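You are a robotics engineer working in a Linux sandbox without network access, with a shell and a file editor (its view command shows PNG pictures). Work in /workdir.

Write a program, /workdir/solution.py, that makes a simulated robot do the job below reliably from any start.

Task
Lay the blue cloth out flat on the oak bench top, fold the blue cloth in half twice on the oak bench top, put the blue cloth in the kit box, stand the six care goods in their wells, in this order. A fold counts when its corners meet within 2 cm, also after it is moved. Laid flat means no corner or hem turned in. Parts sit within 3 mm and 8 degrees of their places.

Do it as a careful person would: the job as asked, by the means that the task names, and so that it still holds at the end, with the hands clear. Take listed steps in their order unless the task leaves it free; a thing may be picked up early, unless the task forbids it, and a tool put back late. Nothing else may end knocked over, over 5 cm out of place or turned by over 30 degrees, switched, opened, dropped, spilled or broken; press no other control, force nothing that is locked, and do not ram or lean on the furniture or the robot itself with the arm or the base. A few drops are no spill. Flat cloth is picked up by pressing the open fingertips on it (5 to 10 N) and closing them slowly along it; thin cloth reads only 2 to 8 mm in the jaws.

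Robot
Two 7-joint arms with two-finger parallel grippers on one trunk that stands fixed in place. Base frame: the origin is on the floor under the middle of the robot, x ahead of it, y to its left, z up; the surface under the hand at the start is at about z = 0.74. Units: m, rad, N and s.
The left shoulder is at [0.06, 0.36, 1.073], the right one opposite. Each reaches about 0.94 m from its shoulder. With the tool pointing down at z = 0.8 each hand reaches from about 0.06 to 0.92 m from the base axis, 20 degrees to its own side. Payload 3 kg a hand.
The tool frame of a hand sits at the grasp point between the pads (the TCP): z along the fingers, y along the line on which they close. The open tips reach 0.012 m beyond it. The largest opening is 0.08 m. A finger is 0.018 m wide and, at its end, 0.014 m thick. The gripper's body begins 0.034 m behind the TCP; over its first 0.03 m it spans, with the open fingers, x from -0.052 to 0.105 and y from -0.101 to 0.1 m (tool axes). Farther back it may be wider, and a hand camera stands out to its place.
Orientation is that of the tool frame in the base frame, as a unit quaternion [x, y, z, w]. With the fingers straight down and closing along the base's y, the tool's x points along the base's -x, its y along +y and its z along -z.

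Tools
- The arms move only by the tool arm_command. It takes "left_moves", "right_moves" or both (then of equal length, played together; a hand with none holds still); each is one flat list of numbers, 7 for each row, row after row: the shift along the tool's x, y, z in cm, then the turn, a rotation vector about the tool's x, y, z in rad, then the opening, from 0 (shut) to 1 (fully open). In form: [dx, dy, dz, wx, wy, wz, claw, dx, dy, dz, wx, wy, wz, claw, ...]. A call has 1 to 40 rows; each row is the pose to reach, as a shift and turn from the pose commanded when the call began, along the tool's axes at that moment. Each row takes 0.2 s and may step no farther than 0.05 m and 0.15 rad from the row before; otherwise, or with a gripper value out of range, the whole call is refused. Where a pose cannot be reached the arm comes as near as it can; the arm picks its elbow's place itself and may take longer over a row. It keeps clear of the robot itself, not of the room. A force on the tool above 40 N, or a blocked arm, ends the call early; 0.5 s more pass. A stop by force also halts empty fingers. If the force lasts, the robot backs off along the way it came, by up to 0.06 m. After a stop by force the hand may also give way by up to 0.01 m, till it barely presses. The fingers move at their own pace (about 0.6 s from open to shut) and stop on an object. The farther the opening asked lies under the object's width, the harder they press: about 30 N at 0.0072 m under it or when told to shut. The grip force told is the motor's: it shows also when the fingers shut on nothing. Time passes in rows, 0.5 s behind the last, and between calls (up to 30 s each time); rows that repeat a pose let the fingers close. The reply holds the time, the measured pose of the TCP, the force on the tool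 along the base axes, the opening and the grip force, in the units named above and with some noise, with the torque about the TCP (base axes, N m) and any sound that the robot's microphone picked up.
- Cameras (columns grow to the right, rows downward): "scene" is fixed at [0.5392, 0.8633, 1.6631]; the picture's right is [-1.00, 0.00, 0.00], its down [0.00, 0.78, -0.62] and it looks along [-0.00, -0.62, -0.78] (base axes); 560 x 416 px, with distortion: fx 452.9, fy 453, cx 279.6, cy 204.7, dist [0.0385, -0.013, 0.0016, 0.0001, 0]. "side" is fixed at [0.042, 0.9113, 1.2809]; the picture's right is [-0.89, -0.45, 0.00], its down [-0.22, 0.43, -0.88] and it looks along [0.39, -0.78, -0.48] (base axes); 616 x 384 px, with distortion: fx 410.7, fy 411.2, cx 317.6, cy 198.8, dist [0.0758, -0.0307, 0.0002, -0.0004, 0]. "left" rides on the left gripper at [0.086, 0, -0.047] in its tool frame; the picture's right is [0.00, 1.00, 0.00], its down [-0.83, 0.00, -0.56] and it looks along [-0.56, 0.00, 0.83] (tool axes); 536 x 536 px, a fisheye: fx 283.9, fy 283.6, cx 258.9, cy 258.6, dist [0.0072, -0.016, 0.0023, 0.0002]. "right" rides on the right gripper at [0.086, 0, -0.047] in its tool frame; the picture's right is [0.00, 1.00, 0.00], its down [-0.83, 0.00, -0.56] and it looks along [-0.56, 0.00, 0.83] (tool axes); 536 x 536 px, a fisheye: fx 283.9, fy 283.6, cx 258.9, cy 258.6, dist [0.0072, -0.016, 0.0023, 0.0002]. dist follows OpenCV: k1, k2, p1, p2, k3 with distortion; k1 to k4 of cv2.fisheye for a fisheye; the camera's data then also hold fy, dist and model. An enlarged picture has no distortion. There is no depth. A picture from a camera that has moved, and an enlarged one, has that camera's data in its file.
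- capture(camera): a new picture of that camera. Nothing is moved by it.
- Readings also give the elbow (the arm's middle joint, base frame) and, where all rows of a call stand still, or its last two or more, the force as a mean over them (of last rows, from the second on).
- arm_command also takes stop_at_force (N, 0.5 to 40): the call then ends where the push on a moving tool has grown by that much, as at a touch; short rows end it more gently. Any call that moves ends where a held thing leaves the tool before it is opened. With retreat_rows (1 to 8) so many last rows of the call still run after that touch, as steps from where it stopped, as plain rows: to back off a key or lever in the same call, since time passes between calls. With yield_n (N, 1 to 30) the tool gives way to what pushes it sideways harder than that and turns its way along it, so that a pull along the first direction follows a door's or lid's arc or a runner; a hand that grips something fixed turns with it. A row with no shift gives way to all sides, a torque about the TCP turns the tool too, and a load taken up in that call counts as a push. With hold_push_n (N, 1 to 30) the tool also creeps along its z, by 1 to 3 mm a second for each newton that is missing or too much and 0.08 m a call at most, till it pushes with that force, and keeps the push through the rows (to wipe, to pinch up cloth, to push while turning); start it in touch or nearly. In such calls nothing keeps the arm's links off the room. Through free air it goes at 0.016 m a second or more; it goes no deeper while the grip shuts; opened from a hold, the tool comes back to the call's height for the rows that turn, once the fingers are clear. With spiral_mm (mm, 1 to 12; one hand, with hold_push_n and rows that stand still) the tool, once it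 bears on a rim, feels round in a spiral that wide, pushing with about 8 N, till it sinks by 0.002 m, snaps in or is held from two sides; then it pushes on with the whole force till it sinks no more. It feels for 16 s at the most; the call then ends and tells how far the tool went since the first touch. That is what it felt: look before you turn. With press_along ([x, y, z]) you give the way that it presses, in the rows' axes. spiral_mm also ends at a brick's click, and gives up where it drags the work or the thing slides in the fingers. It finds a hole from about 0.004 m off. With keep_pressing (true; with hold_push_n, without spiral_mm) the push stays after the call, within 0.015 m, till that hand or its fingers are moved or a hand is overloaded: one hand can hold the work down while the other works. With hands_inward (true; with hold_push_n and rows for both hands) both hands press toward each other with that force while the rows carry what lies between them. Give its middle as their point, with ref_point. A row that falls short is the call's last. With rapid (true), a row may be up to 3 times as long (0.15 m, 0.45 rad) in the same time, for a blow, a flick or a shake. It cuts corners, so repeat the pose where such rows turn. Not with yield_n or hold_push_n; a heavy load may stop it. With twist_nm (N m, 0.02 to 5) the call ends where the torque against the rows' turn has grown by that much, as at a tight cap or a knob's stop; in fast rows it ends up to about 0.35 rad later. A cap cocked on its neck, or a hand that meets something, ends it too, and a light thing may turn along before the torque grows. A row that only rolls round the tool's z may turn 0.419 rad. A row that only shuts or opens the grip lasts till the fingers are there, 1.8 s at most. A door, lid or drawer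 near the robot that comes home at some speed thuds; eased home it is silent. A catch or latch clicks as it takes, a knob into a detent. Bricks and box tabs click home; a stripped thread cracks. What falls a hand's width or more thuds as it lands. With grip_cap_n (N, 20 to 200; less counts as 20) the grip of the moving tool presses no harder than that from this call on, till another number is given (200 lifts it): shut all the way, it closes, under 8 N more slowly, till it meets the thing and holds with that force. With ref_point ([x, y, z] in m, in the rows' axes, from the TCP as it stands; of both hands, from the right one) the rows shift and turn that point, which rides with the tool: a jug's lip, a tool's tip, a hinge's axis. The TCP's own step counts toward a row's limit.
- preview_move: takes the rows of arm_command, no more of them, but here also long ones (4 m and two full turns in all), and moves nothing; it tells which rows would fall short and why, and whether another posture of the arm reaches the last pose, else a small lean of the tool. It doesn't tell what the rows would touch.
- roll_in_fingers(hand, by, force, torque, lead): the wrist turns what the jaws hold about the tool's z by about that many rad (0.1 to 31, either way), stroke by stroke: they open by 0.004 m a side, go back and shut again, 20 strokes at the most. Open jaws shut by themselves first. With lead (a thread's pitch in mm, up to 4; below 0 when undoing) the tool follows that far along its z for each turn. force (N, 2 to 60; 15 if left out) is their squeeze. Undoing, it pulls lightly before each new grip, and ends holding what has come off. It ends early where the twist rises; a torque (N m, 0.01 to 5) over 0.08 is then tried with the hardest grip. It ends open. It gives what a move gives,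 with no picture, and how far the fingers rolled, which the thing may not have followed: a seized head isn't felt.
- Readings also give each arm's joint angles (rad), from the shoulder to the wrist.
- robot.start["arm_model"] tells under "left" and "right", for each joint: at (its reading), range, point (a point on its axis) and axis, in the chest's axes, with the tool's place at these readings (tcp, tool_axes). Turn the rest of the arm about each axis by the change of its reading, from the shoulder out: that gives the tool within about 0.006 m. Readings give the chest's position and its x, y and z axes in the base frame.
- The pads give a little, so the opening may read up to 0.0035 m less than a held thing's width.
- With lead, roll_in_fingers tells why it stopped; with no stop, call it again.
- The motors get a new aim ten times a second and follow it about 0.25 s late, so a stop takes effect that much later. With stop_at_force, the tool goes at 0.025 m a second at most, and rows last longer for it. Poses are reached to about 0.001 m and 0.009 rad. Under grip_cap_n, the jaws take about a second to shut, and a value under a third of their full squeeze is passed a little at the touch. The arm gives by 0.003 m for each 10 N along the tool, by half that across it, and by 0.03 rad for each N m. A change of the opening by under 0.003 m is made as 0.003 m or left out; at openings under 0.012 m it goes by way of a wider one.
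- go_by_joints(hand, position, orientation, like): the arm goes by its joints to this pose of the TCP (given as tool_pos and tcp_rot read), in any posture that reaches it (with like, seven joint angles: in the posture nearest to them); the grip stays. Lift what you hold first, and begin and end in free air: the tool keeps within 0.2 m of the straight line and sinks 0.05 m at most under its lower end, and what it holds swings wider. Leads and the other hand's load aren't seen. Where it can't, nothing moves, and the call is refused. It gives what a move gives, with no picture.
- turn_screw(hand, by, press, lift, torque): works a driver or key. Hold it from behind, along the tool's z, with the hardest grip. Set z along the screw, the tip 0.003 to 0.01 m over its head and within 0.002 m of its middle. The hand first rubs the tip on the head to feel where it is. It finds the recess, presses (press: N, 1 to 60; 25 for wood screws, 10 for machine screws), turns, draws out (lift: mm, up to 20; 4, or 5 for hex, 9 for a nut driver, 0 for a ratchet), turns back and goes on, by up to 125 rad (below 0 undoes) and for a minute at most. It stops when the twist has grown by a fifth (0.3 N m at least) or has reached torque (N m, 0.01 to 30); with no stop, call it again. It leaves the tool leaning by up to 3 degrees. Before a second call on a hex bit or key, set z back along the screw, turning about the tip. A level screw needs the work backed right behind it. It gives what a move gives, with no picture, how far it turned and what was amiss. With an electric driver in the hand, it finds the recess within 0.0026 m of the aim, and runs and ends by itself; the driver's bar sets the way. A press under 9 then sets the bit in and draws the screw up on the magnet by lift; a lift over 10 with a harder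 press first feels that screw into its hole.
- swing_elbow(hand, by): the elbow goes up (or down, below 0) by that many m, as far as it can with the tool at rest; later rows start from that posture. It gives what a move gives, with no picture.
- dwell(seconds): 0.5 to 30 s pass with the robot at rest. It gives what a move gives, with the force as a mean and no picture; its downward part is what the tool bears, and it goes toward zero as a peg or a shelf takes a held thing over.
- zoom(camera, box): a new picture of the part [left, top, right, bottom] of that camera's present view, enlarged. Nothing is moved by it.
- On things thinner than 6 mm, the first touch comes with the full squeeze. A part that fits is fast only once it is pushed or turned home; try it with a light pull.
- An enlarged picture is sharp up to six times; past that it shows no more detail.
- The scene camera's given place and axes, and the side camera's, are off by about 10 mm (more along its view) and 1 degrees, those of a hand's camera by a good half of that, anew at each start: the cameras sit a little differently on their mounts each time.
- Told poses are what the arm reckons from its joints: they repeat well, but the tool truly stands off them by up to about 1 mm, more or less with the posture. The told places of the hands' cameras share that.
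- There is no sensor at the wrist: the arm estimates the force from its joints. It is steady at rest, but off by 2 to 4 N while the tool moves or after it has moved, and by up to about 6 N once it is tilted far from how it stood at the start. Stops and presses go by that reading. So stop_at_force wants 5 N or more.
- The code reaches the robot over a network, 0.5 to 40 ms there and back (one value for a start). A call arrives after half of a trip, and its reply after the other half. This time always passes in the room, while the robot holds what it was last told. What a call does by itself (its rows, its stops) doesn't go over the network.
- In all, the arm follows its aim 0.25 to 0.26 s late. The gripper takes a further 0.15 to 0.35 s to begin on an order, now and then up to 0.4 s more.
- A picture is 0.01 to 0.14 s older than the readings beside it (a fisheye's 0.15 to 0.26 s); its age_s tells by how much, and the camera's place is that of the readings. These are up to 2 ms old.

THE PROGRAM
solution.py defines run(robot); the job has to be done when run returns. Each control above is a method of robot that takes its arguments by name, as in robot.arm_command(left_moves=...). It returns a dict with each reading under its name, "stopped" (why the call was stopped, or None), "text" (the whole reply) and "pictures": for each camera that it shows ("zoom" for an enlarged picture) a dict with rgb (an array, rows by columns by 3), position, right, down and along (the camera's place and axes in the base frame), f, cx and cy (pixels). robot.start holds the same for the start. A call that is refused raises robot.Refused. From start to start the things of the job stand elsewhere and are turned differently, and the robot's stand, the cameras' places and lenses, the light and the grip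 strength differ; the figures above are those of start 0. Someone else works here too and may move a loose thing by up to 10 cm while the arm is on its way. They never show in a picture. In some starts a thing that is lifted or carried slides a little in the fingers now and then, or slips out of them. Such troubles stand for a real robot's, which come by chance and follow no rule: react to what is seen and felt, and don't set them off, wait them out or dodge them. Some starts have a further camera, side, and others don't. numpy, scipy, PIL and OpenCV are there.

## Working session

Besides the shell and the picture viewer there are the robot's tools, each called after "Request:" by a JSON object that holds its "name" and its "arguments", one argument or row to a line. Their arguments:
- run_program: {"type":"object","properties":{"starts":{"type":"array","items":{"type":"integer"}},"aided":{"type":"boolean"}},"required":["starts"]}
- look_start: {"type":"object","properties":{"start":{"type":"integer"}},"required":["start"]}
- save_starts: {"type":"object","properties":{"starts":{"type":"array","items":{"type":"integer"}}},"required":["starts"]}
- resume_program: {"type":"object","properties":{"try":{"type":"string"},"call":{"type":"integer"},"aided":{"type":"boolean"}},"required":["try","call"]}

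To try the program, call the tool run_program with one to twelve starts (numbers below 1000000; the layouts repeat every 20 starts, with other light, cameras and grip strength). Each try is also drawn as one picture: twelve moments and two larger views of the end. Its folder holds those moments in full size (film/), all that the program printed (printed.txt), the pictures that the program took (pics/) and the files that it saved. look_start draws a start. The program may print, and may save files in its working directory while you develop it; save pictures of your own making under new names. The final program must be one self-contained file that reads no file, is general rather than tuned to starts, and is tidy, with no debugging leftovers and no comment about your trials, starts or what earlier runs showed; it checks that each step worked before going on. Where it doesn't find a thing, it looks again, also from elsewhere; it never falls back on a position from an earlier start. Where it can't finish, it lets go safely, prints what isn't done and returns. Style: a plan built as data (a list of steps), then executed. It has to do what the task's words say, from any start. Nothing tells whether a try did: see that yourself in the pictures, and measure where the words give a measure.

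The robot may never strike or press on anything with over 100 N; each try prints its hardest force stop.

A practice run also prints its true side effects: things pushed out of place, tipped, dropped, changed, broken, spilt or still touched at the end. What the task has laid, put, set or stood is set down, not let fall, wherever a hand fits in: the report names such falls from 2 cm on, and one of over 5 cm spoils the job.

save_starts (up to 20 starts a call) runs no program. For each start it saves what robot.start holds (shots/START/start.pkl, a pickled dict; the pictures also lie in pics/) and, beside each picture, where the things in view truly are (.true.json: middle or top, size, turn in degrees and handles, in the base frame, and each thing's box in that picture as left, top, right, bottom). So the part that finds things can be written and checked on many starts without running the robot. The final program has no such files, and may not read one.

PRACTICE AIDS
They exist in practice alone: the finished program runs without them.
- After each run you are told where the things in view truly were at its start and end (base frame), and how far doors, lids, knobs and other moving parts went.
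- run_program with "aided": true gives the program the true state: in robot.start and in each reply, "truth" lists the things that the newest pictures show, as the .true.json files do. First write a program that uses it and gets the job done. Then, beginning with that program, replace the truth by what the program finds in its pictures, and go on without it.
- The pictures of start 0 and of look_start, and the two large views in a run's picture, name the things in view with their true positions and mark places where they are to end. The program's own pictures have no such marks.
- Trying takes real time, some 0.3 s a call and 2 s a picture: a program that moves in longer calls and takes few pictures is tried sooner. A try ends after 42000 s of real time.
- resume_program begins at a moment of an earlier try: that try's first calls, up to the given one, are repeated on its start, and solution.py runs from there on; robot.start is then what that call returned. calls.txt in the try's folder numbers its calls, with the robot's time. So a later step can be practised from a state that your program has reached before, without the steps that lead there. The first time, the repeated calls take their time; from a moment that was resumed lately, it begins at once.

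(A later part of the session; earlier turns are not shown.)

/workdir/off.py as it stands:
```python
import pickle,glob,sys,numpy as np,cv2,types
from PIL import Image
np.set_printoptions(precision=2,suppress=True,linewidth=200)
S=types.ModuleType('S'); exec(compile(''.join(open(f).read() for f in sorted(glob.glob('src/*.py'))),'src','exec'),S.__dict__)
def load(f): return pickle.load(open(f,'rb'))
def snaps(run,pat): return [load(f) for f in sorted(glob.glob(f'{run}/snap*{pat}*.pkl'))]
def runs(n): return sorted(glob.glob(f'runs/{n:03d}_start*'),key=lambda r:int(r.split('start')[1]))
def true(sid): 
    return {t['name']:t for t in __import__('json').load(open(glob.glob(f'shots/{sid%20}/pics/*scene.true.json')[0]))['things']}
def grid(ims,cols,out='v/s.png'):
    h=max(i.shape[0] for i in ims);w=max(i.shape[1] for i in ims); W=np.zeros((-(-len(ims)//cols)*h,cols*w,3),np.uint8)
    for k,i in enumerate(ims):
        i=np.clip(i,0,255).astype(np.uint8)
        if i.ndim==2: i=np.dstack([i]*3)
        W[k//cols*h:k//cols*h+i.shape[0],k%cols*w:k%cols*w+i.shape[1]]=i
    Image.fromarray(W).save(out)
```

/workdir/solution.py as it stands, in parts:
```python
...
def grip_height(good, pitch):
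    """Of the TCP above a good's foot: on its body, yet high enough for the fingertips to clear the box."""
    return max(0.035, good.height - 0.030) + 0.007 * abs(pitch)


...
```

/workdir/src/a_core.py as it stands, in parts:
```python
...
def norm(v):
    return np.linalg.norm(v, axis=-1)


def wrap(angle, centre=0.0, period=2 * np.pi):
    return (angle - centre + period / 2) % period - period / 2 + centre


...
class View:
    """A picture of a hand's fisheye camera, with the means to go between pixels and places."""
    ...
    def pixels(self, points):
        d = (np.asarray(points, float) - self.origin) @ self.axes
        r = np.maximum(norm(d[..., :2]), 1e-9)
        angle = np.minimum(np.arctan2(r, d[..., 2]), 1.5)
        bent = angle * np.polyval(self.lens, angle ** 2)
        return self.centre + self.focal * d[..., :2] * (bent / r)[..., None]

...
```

View /workdir/v/s.png

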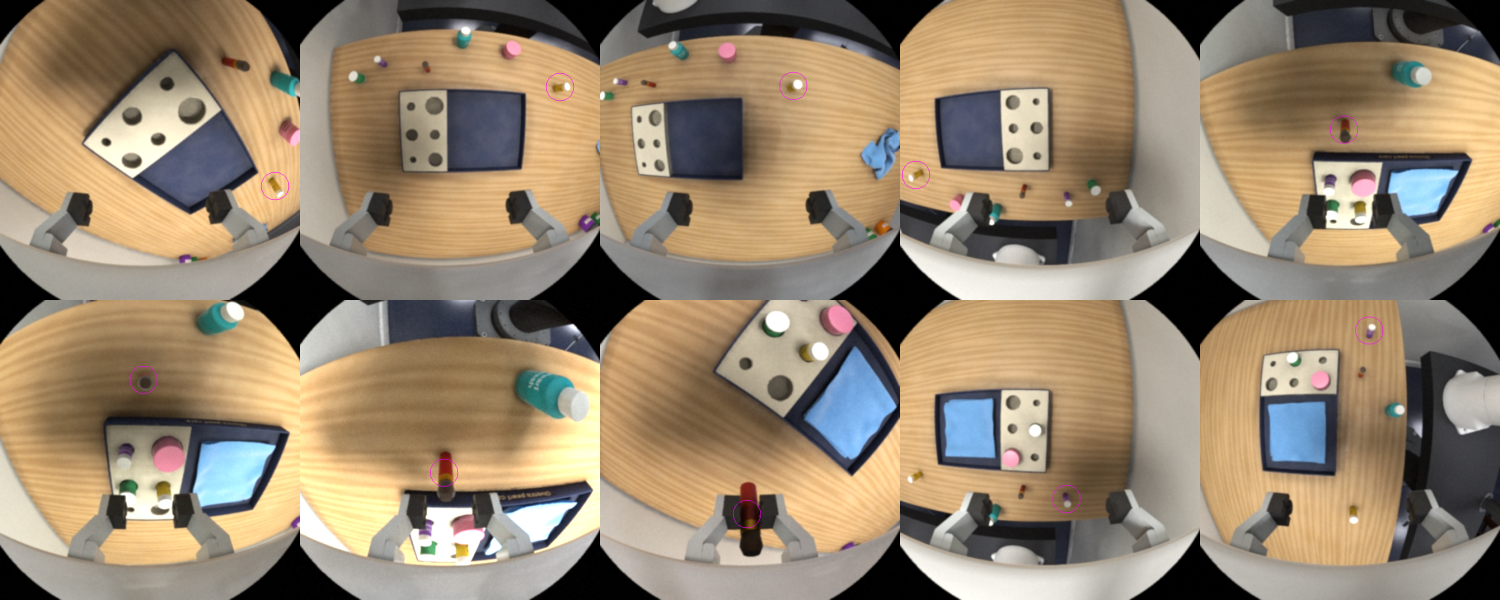

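```bash
cd /workdir; python3 - <<'E'
from off import *
from scipy.spatial.transform import Rotation as R
G={g.name:g for g in S.GOODS}
for run in runs(37):
    out=[]
    for f in sorted(glob.glob(run+'/snap*stand*.pkl')):
        d=load(f); st=d['st']; p=np.array(st['right_tool_pos']); r=R.from_quat(st['right_tcp_rot'])
        for t in d['truth'] or []:
            if t['name'] in G and t['centre'][2]>.84:
                g=G[t['name']]; o=np.array(t['centre'])-p; a=r.apply([0,0,1]); pitch=np.arccos(-a[2]); ex=r.apply([1,0,0]); ex[2]=0; ex/=np.linalg.norm(ex); ey=r.apply([0,1,0])
                out.append(f"{g.name[:3]}({o@ex*1000:.0f},{o@ey*1000:.0f},{(o[2]-g.height/2+S.grip_height(g,pitch))*1000:.0f},t{t['tilt']})")
    print(run[-2:],' '.join(out))
E
for s in 20 22 23 27 33 36 37; do grep 'left the tool' runs/037_start$s/log.txt | grep '^#' | sed -E 's/real=[0-9]* clk=[0-9.]*//; s/F=.*stopped in/ /; s/\(right.*//' | sed "s/^/$s /"; done
```

```text
20 pin(2,-1,-1,t0) gre(1,0,0,t0) pur(2,-1,1,t1) yel(1,-1,-0,t0) red(0,-1,2,t0) tea(0,-1,-0,t0)
21 pin(-0,-0,-1,t1) gre(-2,0,-1,t0) pur(-2,0,1,t0) yel(-1,0,0,t1) red(-3,0,-0,t0) tea(-3,-0,-1,t1)
22 pin(1,-1,-0,t1) gre(-2,-0,1,t0) pur(1,-0,-0,t1) yel(2,-0,0,t1) red(-9,-0,1,t2) tea(1,-1,-0,t0)
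23 pin(-1,0,1,t0) gre(0,0,-0,t0) pur(2,-0,-0,t0) yel(-1,-1,0,t0) red(-4,0,1,t1) tea(1,-0,0,t1)
24 pin(1,0,0,t0) gre(-0,1,-0,t1) pur(0,0,0,t1) yel(-1,0,0,t1) red(0,0,1,t1) tea(-1,-0,0,t0)
25 pin(0,0,-1,t0) gre(-0,-0,1,t0) pur(1,1,1,t0) yel(1,-0,1,t1) red(0,1,-0,t0) tea(0,0,1,t0)
27 pin(1,1,-1,t0) gre(0,-0,1,t0) yel(0,0,-0,t1) red(-5,0,-0,t0) tea(1,-0,1,t0)
28 
32 pin(-1,0,-0,t0) gre(-2,0,1,t1) pur(-3,0,-0,t0) yel(-3,0,0,t1) red(-2,0,1,t1) tea(-2,1,-0,t1)
33 pin(-1,-0,-0,t1) gre(-1,-0,1,t0) pur(-1,-0,1,t0) yel(0,-1,1,t0) red(-8,-1,0,t1) tea(-1,0,-0,t0)
36 pin(2,1,-18,t0) gre(0,0,0,t1) pur(-12,1,-0,t1) pur(0,1,-0,t1) yel(1,0,1,t0) yel(0,-0,0,t1) yel(-2,0,0,t1) yel(-0,1,-1,t1) yel(1,-0,-0,t1) red(-0,2,nan,t1) tea(1,1,-1,t0)
37 pin(1,-0,-1,t0) gre(0,-0,-0,t0) yel(1,-1,0,t0) tea(0,-0,0,t0)
20 #62  n=18 {'hold_push_n': 7}  L=[0.6231, 0.3241, 0.7566, -1.939, -0.0005, -0.0028]   row 11 (left hand): the held thing left the tool; the commanded pose is now the measured one
20 #205  n=5   R=[0.3747, -0.1948, 0.8587, 0.5657, -0.0006, 0.0019]   row 4 
22 #315  n=2 {'hold_push_n': 10, 'spiral_mm': 4, 'press_along': [-0.10024444986777305, -0.003956807188666488, 0.9949549708140462]}  R=[0.5629, -0.4405, 0.7961, 0.5206, -0.0891, -0.0465]   row 2 
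23 #45  n=24 {'stop_at_force': 6}  L=[0.7476, 0.246, 1.0506, -1.0881, 0.0627, -0.1362]   row 10 
33 #246  n=5   R=[0.5279, -0.2184, 0.8597, 0.4007, -0.0012, 0.0059]   row 4 
33 #258  n=5   R=[0.5331, -0.2195, 0.8773, 0.3924, 0.0016, 0.0024]   row 5 
33 #375  n=4   R=[0.5352, -0.4658, 0.8999, -0.1401, 0.0038, -0.0023]   row 4 
36 #120  n=2   R=[0.4939, -0.4888, 0.8997, -0.2063, 0.0016, -0.0042]   row 2 
36 #238  n=5   R=[0.3314, -0.3687, 0.859, 0.0503, -0.2042, -0.0112]   row 4 
37 #204  n=5   R=[0.4383, -0.3747, 0.865, 0.05, 0.002, 0.0]   row 4 <stdin>:10: RuntimeWarning: invalid value encountered in arccos
```

```bash
cd /workdir; python3 - <<'E'
from off import *
G={g.name:g for g in S.GOODS}; best={}
for s in (20,22,24,33,36):
    for f in sorted(glob.glob(f'runs/037_start{s}/snap*stand*.pkl')):
        d=load(f); v=S.View(d['pic'],d['mount'])
        for t in d['truth'] or []:
            if t['name'] in G and t['centre'][2]<.8:
                c=np.array(t['centre']); dist=np.linalg.norm(c-v.origin)
                if (s,t['name']) not in best or dist<best[s,t['name']][0]: best[s,t['name']]=(dist,v,c)
ims=[]
for s in (20,22,33):
    for g in S.GOODS:
        dist,v,c=best[s,g.name]; u=v.pixels(c).astype(int); p=np.pad(v.colour,((90,90),(90,90),(0,0)))[u[1]:u[1]+180,u[0]:u[0]+180]
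        ims.append(cv2.resize(p,(250,250)))
grid(ims,6)
E
```

```text
(no output)
```

View /workdir/v/s.png

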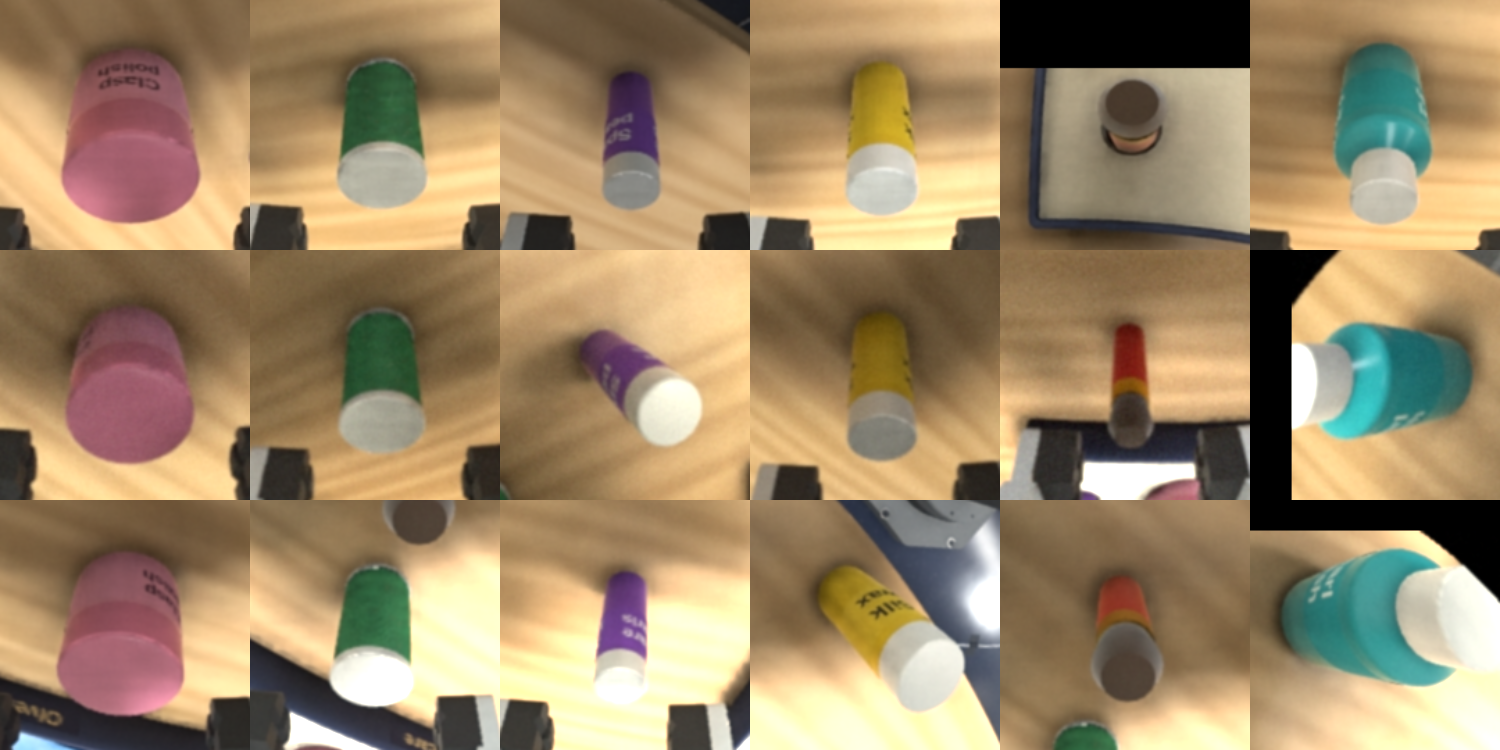

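```bash
cd /workdir; cat > t18.py <<'E'
from off import *
# colour statistics on the band of each good, and on oak
G={g.name:g for g in S.GOODS}; st={g:[] for g in G}; oak=[]
for run in runs(37)+runs(8)+runs(6):
    fs=sorted(glob.glob(run+'/snap*.pkl')); fs=[f for f in fs if 'lay-' not in f][9::2][:45]
    for f in fs:
        d=load(f)
        if d.get('mount') is None or not d.get('truth'): continue
        v=S.View(d['pic'],d['mount']); hsv=cv2.cvtColor(v.colour,cv2.COLOR_RGB2HSV)
        for t in d['truth']:
            if t['name'] in G and t['tilt']<3 and abs(t['foot_top_z'][0]-.74)<.002:
                g=G[t['name']]; c=np.array(t['centre']); to=v.origin-c; h=to[:2]/np.linalg.norm(to[:2])
                if np.linalg.norm(to[:2])/to[2]<.45 or np.linalg.norm(to)>.4: continue
                u=v.pixels(np.r_[c[:2]+h*g.width*.4,.74+.014])
                if np.linalg.norm(u-v.centre)<230 and u[1]<330: st[g.name].append(hsv[int(u[1]+.5),int(u[0]+.5)])
        p=hsv[60:330:6,100:440:6].reshape(-1,3); p=p[(p[:,0]>20)&(p[:,0]<50)&(p[:,1]>.25)]; oak.append(p)
for g,a in st.items():
    a=np.array(a); a[:,0]=S.wrap(a[:,0],np.mean(G[g].hues),360); print(g,len(a),'hue',np.percentile(a[:,0],[2,10,50,90,98]),'sat',np.percentile(a[:,1],[2,10,50,90]),'val',np.percentile(a[:,2],[2,50]))
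a=np.vstack(oak); print('oak hue',np.percentile(a[:,0],[.1,1,50,99,99.9]),'sat',np.percentile(a[:,1],[50,90,99,99.7,99.9]))
for h in (34,36,38,40,42): print(h,[round(1e4*np.mean((a[:,0]>h)&(a[:,1]>s)),1) for s in (.55,.62,.68,.74)])
E
python3 t18.py
```

```text
Traceback (most recent call last):
  File "/workdir/t18.py", line 9, in <module>
    v=S.View(d['pic'],d['mount']); hsv=cv2.cvtColor(v.colour,cv2.COLOR_RGB2HSV)
  File "src", line 186, in __init__
KeyError: 'dist'
```

```bash
cd /workdir && ls && cat build.sh && wc -l src/* dev/* && cat src/a_core.py
```

```text
build.sh
cam.py
dev
kin.py
lg.sh
mock.py
mounts6.pkl
off.py
pics
queue.txt
runs
sh2.py
sheet.py
shots
solution.py
src
src_old
start0
sumstarts.py
t1.py
t10.py
t11.py
t12.py
t13.py
t14.py
t15.py
t16.py
t17.py
t18.py
t2.py
t3.py
t4.py
t5.py
t6.py
t7.py
t8.py
t9.py
v
#!/bin/sh
cd /workdir; F=""; for n in "$@"; do F="$F dev/$n.py"; done; cat src/[a-y]*.py dev/hooks.py $F > solution.py; python3 -c "import solution"
   343 src/a_core.py
    63 src/b_bench.py
   119 src/c_find.py
   109 src/d_shape.py
   155 src/e_room.py
   203 src/f_goods.py
   361 src/g_cloth.py
    57 src/h_plan.py
    19 dev/e1.py
     7 dev/e10.py
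    16 dev/e11.py
    52 dev/e12.py
    16 dev/e2.py
    64 dev/e3.py
    42 dev/e4.py
    18 dev/e5.py
    22 dev/e6.py
    43 dev/e7.py
    25 dev/e8.py
    68 dev/e9.py
    76 dev/fold.py
    24 dev/full.py
   245 dev/g_cloth_008.txt
    19 dev/goods_test.py
    40 dev/hooks.py
   120 dev/lib.py
    22 dev/res.py
  2348 total
"""Spread a cloth, fold it twice, put it in the kit box and stand six care goods in their wells."""
from collections import Counter, namedtuple
from contextlib import suppress
from functools import partial
from itertools import combinations, permutations, product

import cv2
import numpy as np
from scipy.optimize import least_squares
from scipy.spatial.transform import Rotation

HANDS = ("left", "right")
SHOULDER = {"left": np.array([0.06, 0.36, 1.073]), "right": np.array([0.06, -0.36, 1.073])}
SIDE = {"left": 1, "right": -1}
BENCH_Z = 0.74
TIP = 0.012                     # the fingertips reach this far beyond the TCP
FULL_GAP = 0.08
CLEAR_Z = 0.90                  # a TCP this high passes over everything on the bench
CAMERA_ON_TOOL = np.array([0.086, 0.0, -0.047])

# yaw: the way the hand's camera faces; lean: the way the fingers point (rad); gap: jaw opening
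Pose = namedtuple("Pose", "x y z yaw lean_x lean_y gap", defaults=(0.0, 0.0, 0.0, FULL_GAP))


class Trouble(Exception):
    """A motion or a step did not come out as planned."""


# ---------------------------------------------------------------- geometry

def unit(angle):
    return np.array([np.cos(angle), np.sin(angle)])


def heading(v):
    return float(np.arctan2(v[1], v[0]))


def norm(v):
    return np.linalg.norm(v, axis=-1)


def wrap(angle, centre=0.0, period=2 * np.pi):
    return (angle - centre + period / 2) % period - period / 2 + centre


def turned(v, angle):
    return np.asarray(v) @ np.array([unit(angle), unit(angle + np.pi / 2)])


def at_height(xy, z):
    xy = np.asarray(xy, float)
    return np.concatenate([xy, np.broadcast_to(z, xy.shape[:-1])[..., None]], -1)


def xy_of(pose):
    return np.array(pose[:2])


def shifted(pose, by, dz=0.0):
    return pose._replace(x=pose.x + by[0], y=pose.y + by[1], z=pose.z + dz)


def rotation_of(pose):
    return (Rotation.from_rotvec([pose.lean_y, -pose.lean_x, 0])
            * Rotation.from_euler("z", pose.yaw) * Rotation.from_quat([0, 1, 0, 0]))


def middle_yaw(hand, xy):
    """The yaw at which the last joint is in the middle of its range."""
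    return heading(np.asarray(xy) - SHOULDER[hand][:2]) - SIDE[hand] * np.pi / 4


def wrist_of(hand, pose):
    """From the shoulder to the wrist, with the elbow up."""
    along = rotation_of(pose).apply([0, 0, 1])
    flange = np.array(pose[:3]) - 0.21 * along - SHOULDER[hand]
    outward = at_height(unit(heading(flange)), 0.0)
    outward -= along * (outward @ along)
    return flange - 0.088 * outward / norm(outward)


def in_reach(hand, pose):
    return 0.222 < norm(wrist_of(hand, pose)) < 0.70 and abs(pose.yaw - middle_yaw(hand, pose[:2])) < 2.65


def within_reach(hand, pose):
    """The pose, leant towards or away from the shoulder as little as it takes to reach it."""
    outward = unit(heading(xy_of(pose) - SHOULDER[hand][:2]))
    for lean in sorted(np.arange(-0.7, 0.9, 0.05), key=abs):
        leant = pose._replace(lean_x=pose.lean_x + lean * outward[0], lean_y=pose.lean_y + lean * outward[1])
        if 0.235 < norm(wrist_of(hand, leant)) < 0.69:
            return leant
    return pose


def arm_balls(hand, pose):
    """Balls that cover a hand and its forearm, as rows of x, y, z and radius."""
    on_tool = np.array([(0, y, -0.065, 0.04) for y in np.linspace(-0.07, 0.07, 5)]
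                       + [(x, 0, -0.055, 0.027) for x in (-0.028, 0.05, 0.085)]
                       + [(0, 0, z, 0.055) for z in (-0.13, -0.17, -0.21, -0.25)])
    wrist = wrist_of(hand, pose)
    sag = np.sqrt(max(0.365 ** 2 - norm(wrist / 2) ** 2, 0.0))
    forearm = SHOULDER[hand] + np.linspace(wrist, 0.45 * wrist + [0, 0, sag], 8)
    return np.vstack([np.c_[rotation_of(pose).apply(on_tool[:, :3]) + pose[:3], on_tool[:, 3]],
                      at_height(forearm, 0.075)])


def room_between(a, b):
    """The least room between two sets of balls."""
    return (norm(a[:, None, :3] - b[:, :3]) - a[:, 3:] - b[:, 3]).min()


def pitched(xy, z, yaw, pitch, gap=FULL_GAP):
    """A pose whose fingers lean about the line on which they close; above 0 away from the camera."""
    return Pose(*xy, z, yaw, *(pitch * unit(yaw)), gap)


def pitch_of(pose):
    return float(unit(pose.yaw) @ pose[4:6])


def hand_points(pose):
    """Points over the underside of a hand: fingers, body and camera."""
    fingers = [(x, side * (pose.gap / 2 + t * thick), z) for x in (-0.009, 0.009) for side in (-1, 1)
               for t in (0, 0.5, 1) for z, thick in ((TIP, 0.014), (-0.008, 0.014), (-0.022, 0.026))]
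    body = list(product(np.linspace(-0.033, 0.033, 5), np.linspace(-0.103, 0.103, 14), [-0.034]))
    stalks = list(product([-0.052, 0.066, 0.085, 0.105], [-0.025, 0, 0.025], [-0.034]))
    wrist = [(*(0.06 * unit(a)), -0.12) for a in np.arange(8) * np.pi / 4]
    return rotation_of(pose).apply(fingers + body + stalks + wrist) + pose[:3]


def clearance(pose, posts, walls):
    """The least room between a hand and the walls or upright posts (rows of x, y, radius, top)."""
    points = hand_points(pose)
    room = np.maximum(norm(points[:, None, :2] - posts[:, :2]) - posts[:, 2], points[:, 2:] - posts[:, 3])
    return min(room.min(initial=1.0), walls[0] - points[:, 0].max(), points[:, 1].min() - walls[1],
               points[:, 2].min(where=np.arange(len(points)) >= 36, initial=1.0) - BENCH_Z)


def view_pose(xy, yaw, height, lean=0.3):
    """The pose that puts the hand's camera at this height over xy, looking nearly straight down."""
    pose = pitched((0, 0), 0, yaw, -lean)
    x, y, z = at_height(xy, BENCH_Z + height) - rotation_of(pose).apply(CAMERA_ON_TOOL)
    return pose._replace(x=x, y=y, z=z)


# ---------------------------------------------------------------- cameras

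OAK = np.array([190.0, 155.0, 110.0])


def balanced(rgb):
    """The picture, smoothed a little and scaled so that the bench top has its usual colour."""
    image = cv2.GaussianBlur(np.asarray(rgb, np.float32), (0, 0), 0.7)
    r, g, b = np.moveaxis(image, -1, 0)
    oak = (r > 50) & (r > g) & (g > 1.08 * b) & (r > 1.25 * b)
    gain = OAK / np.median(image[oak], axis=0) if oak.sum() > 500 else 1.0
    return (image * gain).astype(np.float32)


def warmth(colour):
    """About 0.26 on oak, near 0 on grey things, below 0 on blue ones."""
    return (colour[..., 0] - colour[..., 2]) / (colour[..., 0] + colour[..., 2] + 10)


def largest_blob(mask):
    _, labels, stats, _ = cv2.connectedComponentsWithStats(mask.astype(np.uint8))
    return labels == 1 + np.argmax(stats[1:, cv2.CC_STAT_AREA]) if len(stats) > 1 else labels > 0


def outlines(mask, low, grain):
    """The outer outlines of a plan's mask, as places, with their areas."""
    found = cv2.findContours(mask.astype(np.uint8), cv2.RETR_EXTERNAL, cv2.CHAIN_APPROX_NONE)[0]
    return [(c[:, 0, ::-1] * grain + low, cv2.contourArea(c) * grain ** 2) for c in found]


class View:
    """A picture of a hand's fisheye camera, with the means to go between pixels and places."""

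    def __init__(self, picture, mount=np.zeros(6)):
        self.picture = picture
        self.colour = balanced(picture["rgb"])
        self.focal = np.array([picture["f"], picture.get("fy", picture["f"])])
        self.centre = np.array([picture["cx"], picture["cy"]])
        self.lens = np.r_[picture["dist"][::-1], 1.0]
        self.remount(mount)

    def remount(self, mount):
        """Corrects the told camera place by a shift and a turn, both in the camera's axes."""
        told = np.array([self.picture[k] for k in ("right", "down", "along")], float).T
        self.origin = np.array(self.picture["position"], float) + told @ mount[:3]
        self.axes = told @ Rotation.from_rotvec(mount[3:]).as_matrix()

    def pixels(self, points):
        d = (np.asarray(points, float) - self.origin) @ self.axes
        r = np.maximum(norm(d[..., :2]), 1e-9)
        angle = np.minimum(np.arctan2(r, d[..., 2]), 1.5)
        bent = angle * np.polyval(self.lens, angle ** 2)
        return self.centre + self.focal * d[..., :2] * (bent / r)[..., None]

    def rays(self, pixels):
        d = (np.asarray(pixels, float) - self.centre) / self.focal
        bent = np.maximum(norm(d), 1e-9)
        angle = bent
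        for _ in range(5):
            angle = bent / np.polyval(self.lens, angle ** 2)
        return at_height(d * (np.sin(angle) / bent)[..., None], np.cos(angle)) @ self.axes.T

    def places(self, pixels, z):
        """Where the rays of these pixels meet the level plane at height z."""
        rays = self.rays(pixels)
        return self.origin[:2] + rays[..., :2] * (z - self.origin[2]) / np.minimum(rays[..., 2:], -1e-3)

    def sample(self, image, points):
        """The values of an image-sized array at a two-dimensional array of points."""
        uv = self.pixels(points).astype(np.float32)
        return cv2.remap(image, uv[..., 0], uv[..., 1], cv2.INTER_LINEAR)

    def plan(self, low, high, z, grain):
        """The level plane at height z seen from above: cell [i, j] lies at low + grain * (i, j)."""
        grid = np.meshgrid(*(np.arange(a, b, grain) for a, b in zip(low, high)), indexing="ij")
        return self.sample(self.colour, at_height(np.stack(grid, -1), z))


# ---------------------------------------------------------------- arms

class Arms:
    """Moves the hands through poses given in the base frame and keeps the latest readings."""

    def __init__(self, robot):
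        self.robot = robot
        self.readings = dict(robot.start)
        self.asked_gap = {h: FULL_GAP if self.gap(h) > FULL_GAP / 2 else 0.0 for h in HANDS}
        self.mount = {h: np.zeros(6) for h in HANDS}
        self.walls = (np.inf, -np.inf)          # x of the wall ahead, y of the wall on the right

    def call(self, control, **arguments):
        try:
            reply = getattr(self.robot, control)(**arguments)
        except self.robot.Refused as refusal:
            raise Trouble(f"{control} was refused: {refusal}")
        self.readings.update(reply)
        return reply

    def gap(self, hand):
        return float(self.readings[hand + "_opening"])

    def force(self, hand):
        return np.array(self.readings[hand + "_force"], float)

    def pose(self, hand):
        position = self.readings[hand + "_tool_pos"]
        rotation = Rotation.from_quat(self.readings[hand + "_tcp_rot"])
        along = rotation.apply([0, 0, 1])
        lean = unit(heading(along)) * np.arctan2(norm(along[:2]), -along[2])
        upright = Rotation.from_rotvec([-lean[1], lean[0], 0]) * rotation
        yaw = wrap(heading(upright.apply([-1, 0, 0])), middle_yaw(hand, position[:2]))
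        return Pose(*position, yaw, *lean, self.asked_gap[hand])

    def span(self):
        return norm(xy_of(self.pose("left")) - xy_of(self.pose("right")))

    def look(self, hand):
        return View(self.call("capture", camera=hand)["pictures"][hand], self.mount[hand])

    def rows(self, hand, poses):
        now = self.pose(hand)
        back = rotation_of(now).inv()
        return [round(float(v), 5) for p in poses
                for v in (*back.apply(np.subtract(p[:3], now[:3])) * 100,
                          *(back * rotation_of(p)).as_rotvec(), np.clip(p.gap / FULL_GAP, 0, 1))]

    def move(self, ways, step=0.045, lead=0, rest=0, **options):
        """Takes each hand through its list of poses, together. Returns why it stopped, or None."""
        last = {h: self.pose(h) for h in ways}
        paths = {h: [last[h]] * lead for h in ways}
        for i in range(max(map(len, ways.values()))):
            goal = {h: way[min(i, len(way) - 1)] for h, way in ways.items()}
            change = {h: np.subtract(goal[h], last[h]) for h in ways}
            count = int(np.ceil(max(max(norm(c[:3]) / step, norm(c[3:6]) / 0.13) for c in change.values())))
            if count == 0 and (i == 0 or any(c[6] for c in change.values())):
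                count = 1
            for h in ways:
                paths[h] += [Pose(*(last[h] + change[h] * (k + 1) / count))._replace(gap=goal[h].gap)
                             for k in range(count)]
            last = goal
        paths = {h: path + path[-1:] * rest for h, path in paths.items()}
        for i in range(0, max(map(len, paths.values())), 40):
            part = {h: path[i:i + 40] for h, path in paths.items()}
            reply = self.call("arm_command", **{h + "_moves": self.rows(h, part[h]) for h in ways}, **options)
            self.asked_gap.update({h: part[h][-1].gap for h in ways})
            if reply["stopped"]:
                return reply["stopped"]
        return None

    def go(self, ways, **options):
        """Like move, but the hands have to arrive."""
        stopped = self.move(ways, **options)
        if stopped:
            raise Trouble(f"stopped on the way: {stopped}")
        for hand, way in ways.items():
            miss = np.subtract(self.pose(hand), way[-1])
            if norm(miss[:3]) > 0.015 or norm(miss[3:6]) > 0.15:
                raise Trouble(f"the {hand} hand fell short")

    def route(self, hand, goal):
        """Up, off the walls, round the shoulder rather than past it, and down to the goal."""
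        def inside(pose):
            return pose._replace(x=min(pose.x, self.walls[0] - 0.14), y=max(pose.y, self.walls[1] + 0.14))

        start, end = (p._replace(z=max(p.z, CLEAR_Z)) for p in (self.pose(hand), goal))
        half = Pose(*np.add(inside(start), inside(end)) / 2)._replace(gap=goal.gap)
        out = [xy_of(p) - SHOULDER[hand][:2] for p in (half, start, end)]
        detour = max(0.0, min(0.36, (norm(out[1]) + norm(out[2])) / 2) - norm(out[0]))
        return [start, inside(start), shifted(half, unit(heading(out[0])) * detour), inside(end), end, goal]

    def travel(self, goals, **options):
        self.go({h: self.route(h, goal) for h, goal in goals.items()}, **options)

    def part_hands(self):
        """Moves the hands up and away from each other, as far as they will go."""
        across = unit(heading(xy_of(self.pose("left")) - xy_of(self.pose("right")))) + [0, 1]
        for hand in HANDS * 2:
            self.move({hand: [shifted(self.pose(hand), 0.02 * SIDE[hand] * across, 0.03)]})

    def unwind(self, hand):
        """Brings an arm that has twisted itself back to the kind of posture in which it began."""
        like = self.robot.start[hand + "_joint angles"]
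        if np.abs(np.subtract(self.readings[hand + "_joint angles"], like))[[2, 4]].max() > 1.3:
            self.move({hand: [self.pose(hand)._replace(z=1.0)]})
            goal = parked(hand)
            with suppress(Trouble):
                self.call("go_by_joints", hand=hand, position=list(goal[:3]), like=list(like),
                          orientation=rotation_of(goal).as_quat().tolist())

    def set_gap(self, hands, gap, **options):
        self.move({h: [self.pose(h)._replace(gap=gap)] for h in hands}, **options)


def parked(hand):
    return Pose(0.42, 0.40 * SIDE[hand], 1.05)
```

```bash
cd /workdir && cat src/b_bench.py src/c_find.py
```

```text
# ---------------------------------------------------------------- the bench, and the cameras' mounts

OUTWARD = np.array([[-1.0, 0.0], [1.0, 0.0], [0.0, -1.0], [0.0, 1.0]])     # near, far, right, left edge


def rough_edges(views):
    """How far the oak top extends along each outward direction."""
    extents = []
    for view in views:
        rows, columns = np.nonzero(largest_blob(warmth(view.colour) > 0.16))
        if len(rows) > 2000:
            places = view.places(np.c_[columns, rows], BENCH_Z)
            places = places[norm(places - view.origin[:2]) < 0.7]
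            extents.append(np.percentile(places @ OUTWARD.T, 99.9, axis=0))
    if len(extents) < 4:
        raise Trouble("the bench top is not in view")
    return np.sort(extents, axis=0)[-2]


def edge_pixels(view, edges, k):
    """Pixels that lie on one edge of the bench top."""
    out, along = OUTWARD[k], OUTWARD[3 if k < 2 else 1]
    low, high = (-edges[2], edges[3]) if k < 2 else (-edges[0], edges[1])
    across = edges[k] + np.arange(-0.04, 0.04, 0.0005)
    points = np.arange(low + 0.02, high - 0.02, 0.005)[:, None, None] * along + across[:, None] * out
    strip = view.sample(view.colour, at_height(points, BENCH_Z))
    drop = -cv2.Sobel(cv2.GaussianBlur(strip[..., 0] - strip[..., 2], (0, 0), 2), -1, 1, 0)
    at = 20 + np.argmax(drop[:, 20:-20], axis=1)
    line = np.arange(len(at))
    pixels = view.pixels(at_height(points[line, at], BENCH_Z))
    near = norm(points[line, at] - view.origin[:2]) < 2.2 * (view.origin[2] - BENCH_Z)
    good = ((warmth(strip[line, at - 16]) > 0.18) & (warmth(strip[line, at + 16]) < 0.12)
            & (norm(pixels - view.centre) < 0.53 * len(view.colour)) & near
            & (pixels.min(1) > 8) & (pixels.max(1) < len(view.colour) - 8)
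            & (view.origin[:2] @ out < edges[k] - 0.02))
    return pixels[good]


def calibrate(views):
    """The error of each hand camera's mount, and the bench's edges, from views at several yaws."""
    edges = rough_edges([v for hand in HANDS for v in views[hand]])
    seen = [(view, k, edge_pixels(view, edges, k)) for hand in HANDS for view in views[hand] for k in range(4)]

    def misses(x):
        for hand, mount in zip(HANDS, x[:12].reshape(2, 6)):
            for view in views[hand]:
                view.remount(mount)
        outward = OUTWARD @ np.array([unit(x[16]), unit(x[16] + np.pi / 2)])
        off = [x[:12] / 0.01]
        for view, k, pixels in seen:
            normal = at_height(outward[k] * (view.origin[2] - BENCH_Z), x[12 + k] - view.origin[:2] @ outward[k])
            off.append(view.rays(pixels) @ normal * view.focal[0] / norm(normal))
        return np.concatenate(off)

    x = start = np.r_[np.zeros(12), edges, 0.0]
    for tolerance in (6.0, 1.5, 0.5):
        x = least_squares(misses, x, bounds=(start - 0.05, start + 0.05), loss="cauchy", f_scale=tolerance,
                          x_scale=0.01).x
    if np.median(np.abs(misses(x))) > 1.0:
        raise Trouble("the bench's edges do not agree between the views")
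    return dict(zip(HANDS, x[:12].reshape(2, 6))), x[12:16] * [-1, 1, -1, 1]


# ---------------------------------------------------------------- finding the wells and the goods

INSERT_Z = 0.7635
WELL_FLOOR_Z = 0.744
WELL_PLAY = 0.0015              # a well is this much wider than its good

# hues in degrees; band: how far up the body has those hues; crown: width of the top face
Good = namedtuple("Good", "name hues saturation band width height crown")
GOODS = [
    Good("pink polish jar", (327, 357), 0.22, 0.042, 0.038, 0.042, 0.038),
    Good("green silk reel", (100, 146), 0.30, 0.042, 0.025, 0.046, 0.025),
    Good("purple pearl vial", (265, 325), 0.25, 0.038, 0.016, 0.050, 0.016),
    Good("yellow wax stick", (42, 56), 0.62, 0.042, 0.020, 0.056, 0.020),
    Good("red dusting brush", (-8, 20), 0.55, 0.030, 0.014, 0.057, 0.011),
    Good("teal wash bottle", (153, 200), 0.30, 0.054, 0.031, 0.070, 0.020),
]


def find_wells(view, low, high, grain=0.0004):
    """The empty wells in a part of the bench, narrowest first, as rows of x, y and width."""
    plan = view.plan(low, high, INSERT_Z, grain)
    grey = plan.mean(-1)
    size = int(0.044 / grain) | 1
    rim = cv2.blur(cv2.morphologyEx(grey, cv2.MORPH_CLOSE, np.ones((size, size))), (15, 15))
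    dark = (grey < 0.76 * rim).astype(np.uint8)
    _, labels, stats, centres = cv2.connectedComponentsWithStats(dark)
    wells = []
    for (_, _, w, h, area), centre in zip(stats[1:], centres[1:]):
        width = 2 * grain * np.sqrt(area / np.pi)
        if 0.011 < width < 0.048 and 0.62 < area / max(w, h) ** 2 < 0.86:
            xy = low + grain * centre[::-1]
            xy, width, cream = fit_well(view, xy, width)
            if cream:
                wells.append([*xy, width])
    return np.array(sorted(wells, key=lambda well: well[2])).reshape(-1, 3)


def fit_well(view, xy, width):
    """Fits a circle to where a well's dark meets the cream insert."""
    spokes = unit(np.linspace(0, 2 * np.pi, 48, endpoint=False)).T
    radii = width / 2 + np.arange(-0.003, 0.004, 0.0001)
    fan = view.sample(view.colour, at_height(xy + spokes[:, None] * radii[:, None], INSERT_Z))
    rise = cv2.Sobel(cv2.blur(fan.mean(-1), (7, 1)), -1, 1, 0)
    rim = xy + spokes * radii[np.argmax(rise, axis=1), None]
    fit = least_squares(lambda c: norm(rim - c[:2]) - c[2], [*xy, width / 2], loss="cauchy", f_scale=0.0003).x
    around = fan[:, -1]
    cream = (np.abs(warmth(around) - 0.08) < 0.08) & (around[:, 1] > 0.91 * around[:, 0]) & (around[:, 1] > 55)
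    round_ = np.median(np.abs(norm(rim - fit[:2]) - fit[2])) < 0.0008
    return fit[:2], 2 * fit[2], round_ and cream.mean() > 0.75


def refine_mount(views, sightings, mount):
    """Improves a camera's mount until the six wells fall on the same places in all its views."""
    pixels = [view.pixels(at_height(wells[:, :2], INSERT_Z)) for view, wells in zip(views, sightings)]

    def places(trial):
        for view in views:
            view.remount(trial)
        return np.array([view.places(uv, INSERT_Z) for view, uv in zip(views, pixels)])

    def misses(trial):
        found = places(trial)
        height = np.mean([view.origin[2] for view in views]) - INSERT_Z
        return np.r_[(found - found.mean(0)).ravel() / (0.001 * height), (trial - mount) / 0.003]

    better = least_squares(misses, mount, loss="soft_l1", x_scale=0.003).x
    return better, places(better).mean(0)


def hue_mask(view, good):
    hue, saturation, value = np.moveaxis(cv2.cvtColor(view.colour, cv2.COLOR_RGB2HSV), -1, 0)
    low, high = good.hues
    return ((hue - low) % 360 < high - low) & (saturation > good.saturation) & (value > 30)


def sightings_of(view, good):
    """Patches of a good's hue and about its size: the pixel at the middle of each, and how well it fits."""
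    mask = cv2.morphologyEx(hue_mask(view, good).astype(np.uint8), cv2.MORPH_CLOSE, np.ones((3, 3)))
    _, _, stats, centres = cv2.connectedComponentsWithStats(mask)
    found = []
    for area, pixel in zip(stats[1:, cv2.CC_STAT_AREA], centres[1:]):
        ray = view.rays(pixel)
        if area >= 10 and ray[2] < -0.3:
            distance = (BENCH_Z + good.band / 2 - view.origin[2]) / ray[2]
            shown = good.width * good.band * norm(ray[:2]) - np.pi / 4 * ray[2] * (
                good.width ** 2 - (good.crown ** 2 if good.band < good.height else 0))
            ratio = area * (distance / view.focal[0]) ** 2 / max(shown, 1e-4)
            if 0.2 < ratio < 2.0:
                found.append((pixel, min(ratio, 1 / ratio)))
    return found


def find_good(views, good, edges):
    """Where most views see this good on the right hand's part of the bench, or None."""
    votes = np.array([[*view.places(pixel, BENCH_Z + good.band / 2), fit]
                      for view in views for pixel, fit in sightings_of(view, good)]).reshape(-1, 3)
    votes = votes[(votes[:, :2] > edges[[0, 2]]).all(1) & (votes[:, :2] < edges[[1, 3]]).all(1)]
    votes = votes[norm(votes[:, :2] - SHOULDER["right"][:2]) < 0.9]
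    if not len(votes):
        return None
    weights = votes[:, 2] * (norm(votes[:, None, :2] - votes[:, :2]) < 0.02)
    return np.average(votes[:, :2], axis=0, weights=weights[np.argmax(weights.sum(1))])


def fit_crown(view, good, xy, span=0.008, grain=0.00025):
    """The middle of a standing good's top face near xy, and how clearly its rim shows."""
    half = span + good.crown / 2 + 0.002
    plan = np.log(view.plan(xy - half, xy + half, BENCH_Z + good.height, grain) + 10)
    plan = np.dstack([plan.mean(-1), 2 * (plan - plan.mean(-1, keepdims=True))])
    slope = [cv2.GaussianBlur(cv2.Sobel(plan, -1, *d), (0, 0), 1.5) / (8000 * grain) for d in ((0, 1), (1, 0))]
    cells = int(2 * span / grain)
    score = np.zeros((cells, cells), np.float32)
    for u in unit(np.linspace(0, 2 * np.pi, 60, endpoint=False)).T:
        i, j = np.round((half - span + u * good.crown / 2) / grain).astype(int)
        score += np.sqrt(norm((u[0] * slope[0] + u[1] * slope[1])[i:i + cells, j:j + cells])) / 60
    best = np.unravel_index(np.argmax(score), score.shape)
    return xy - span + grain * np.array(best), float(score[best])
```

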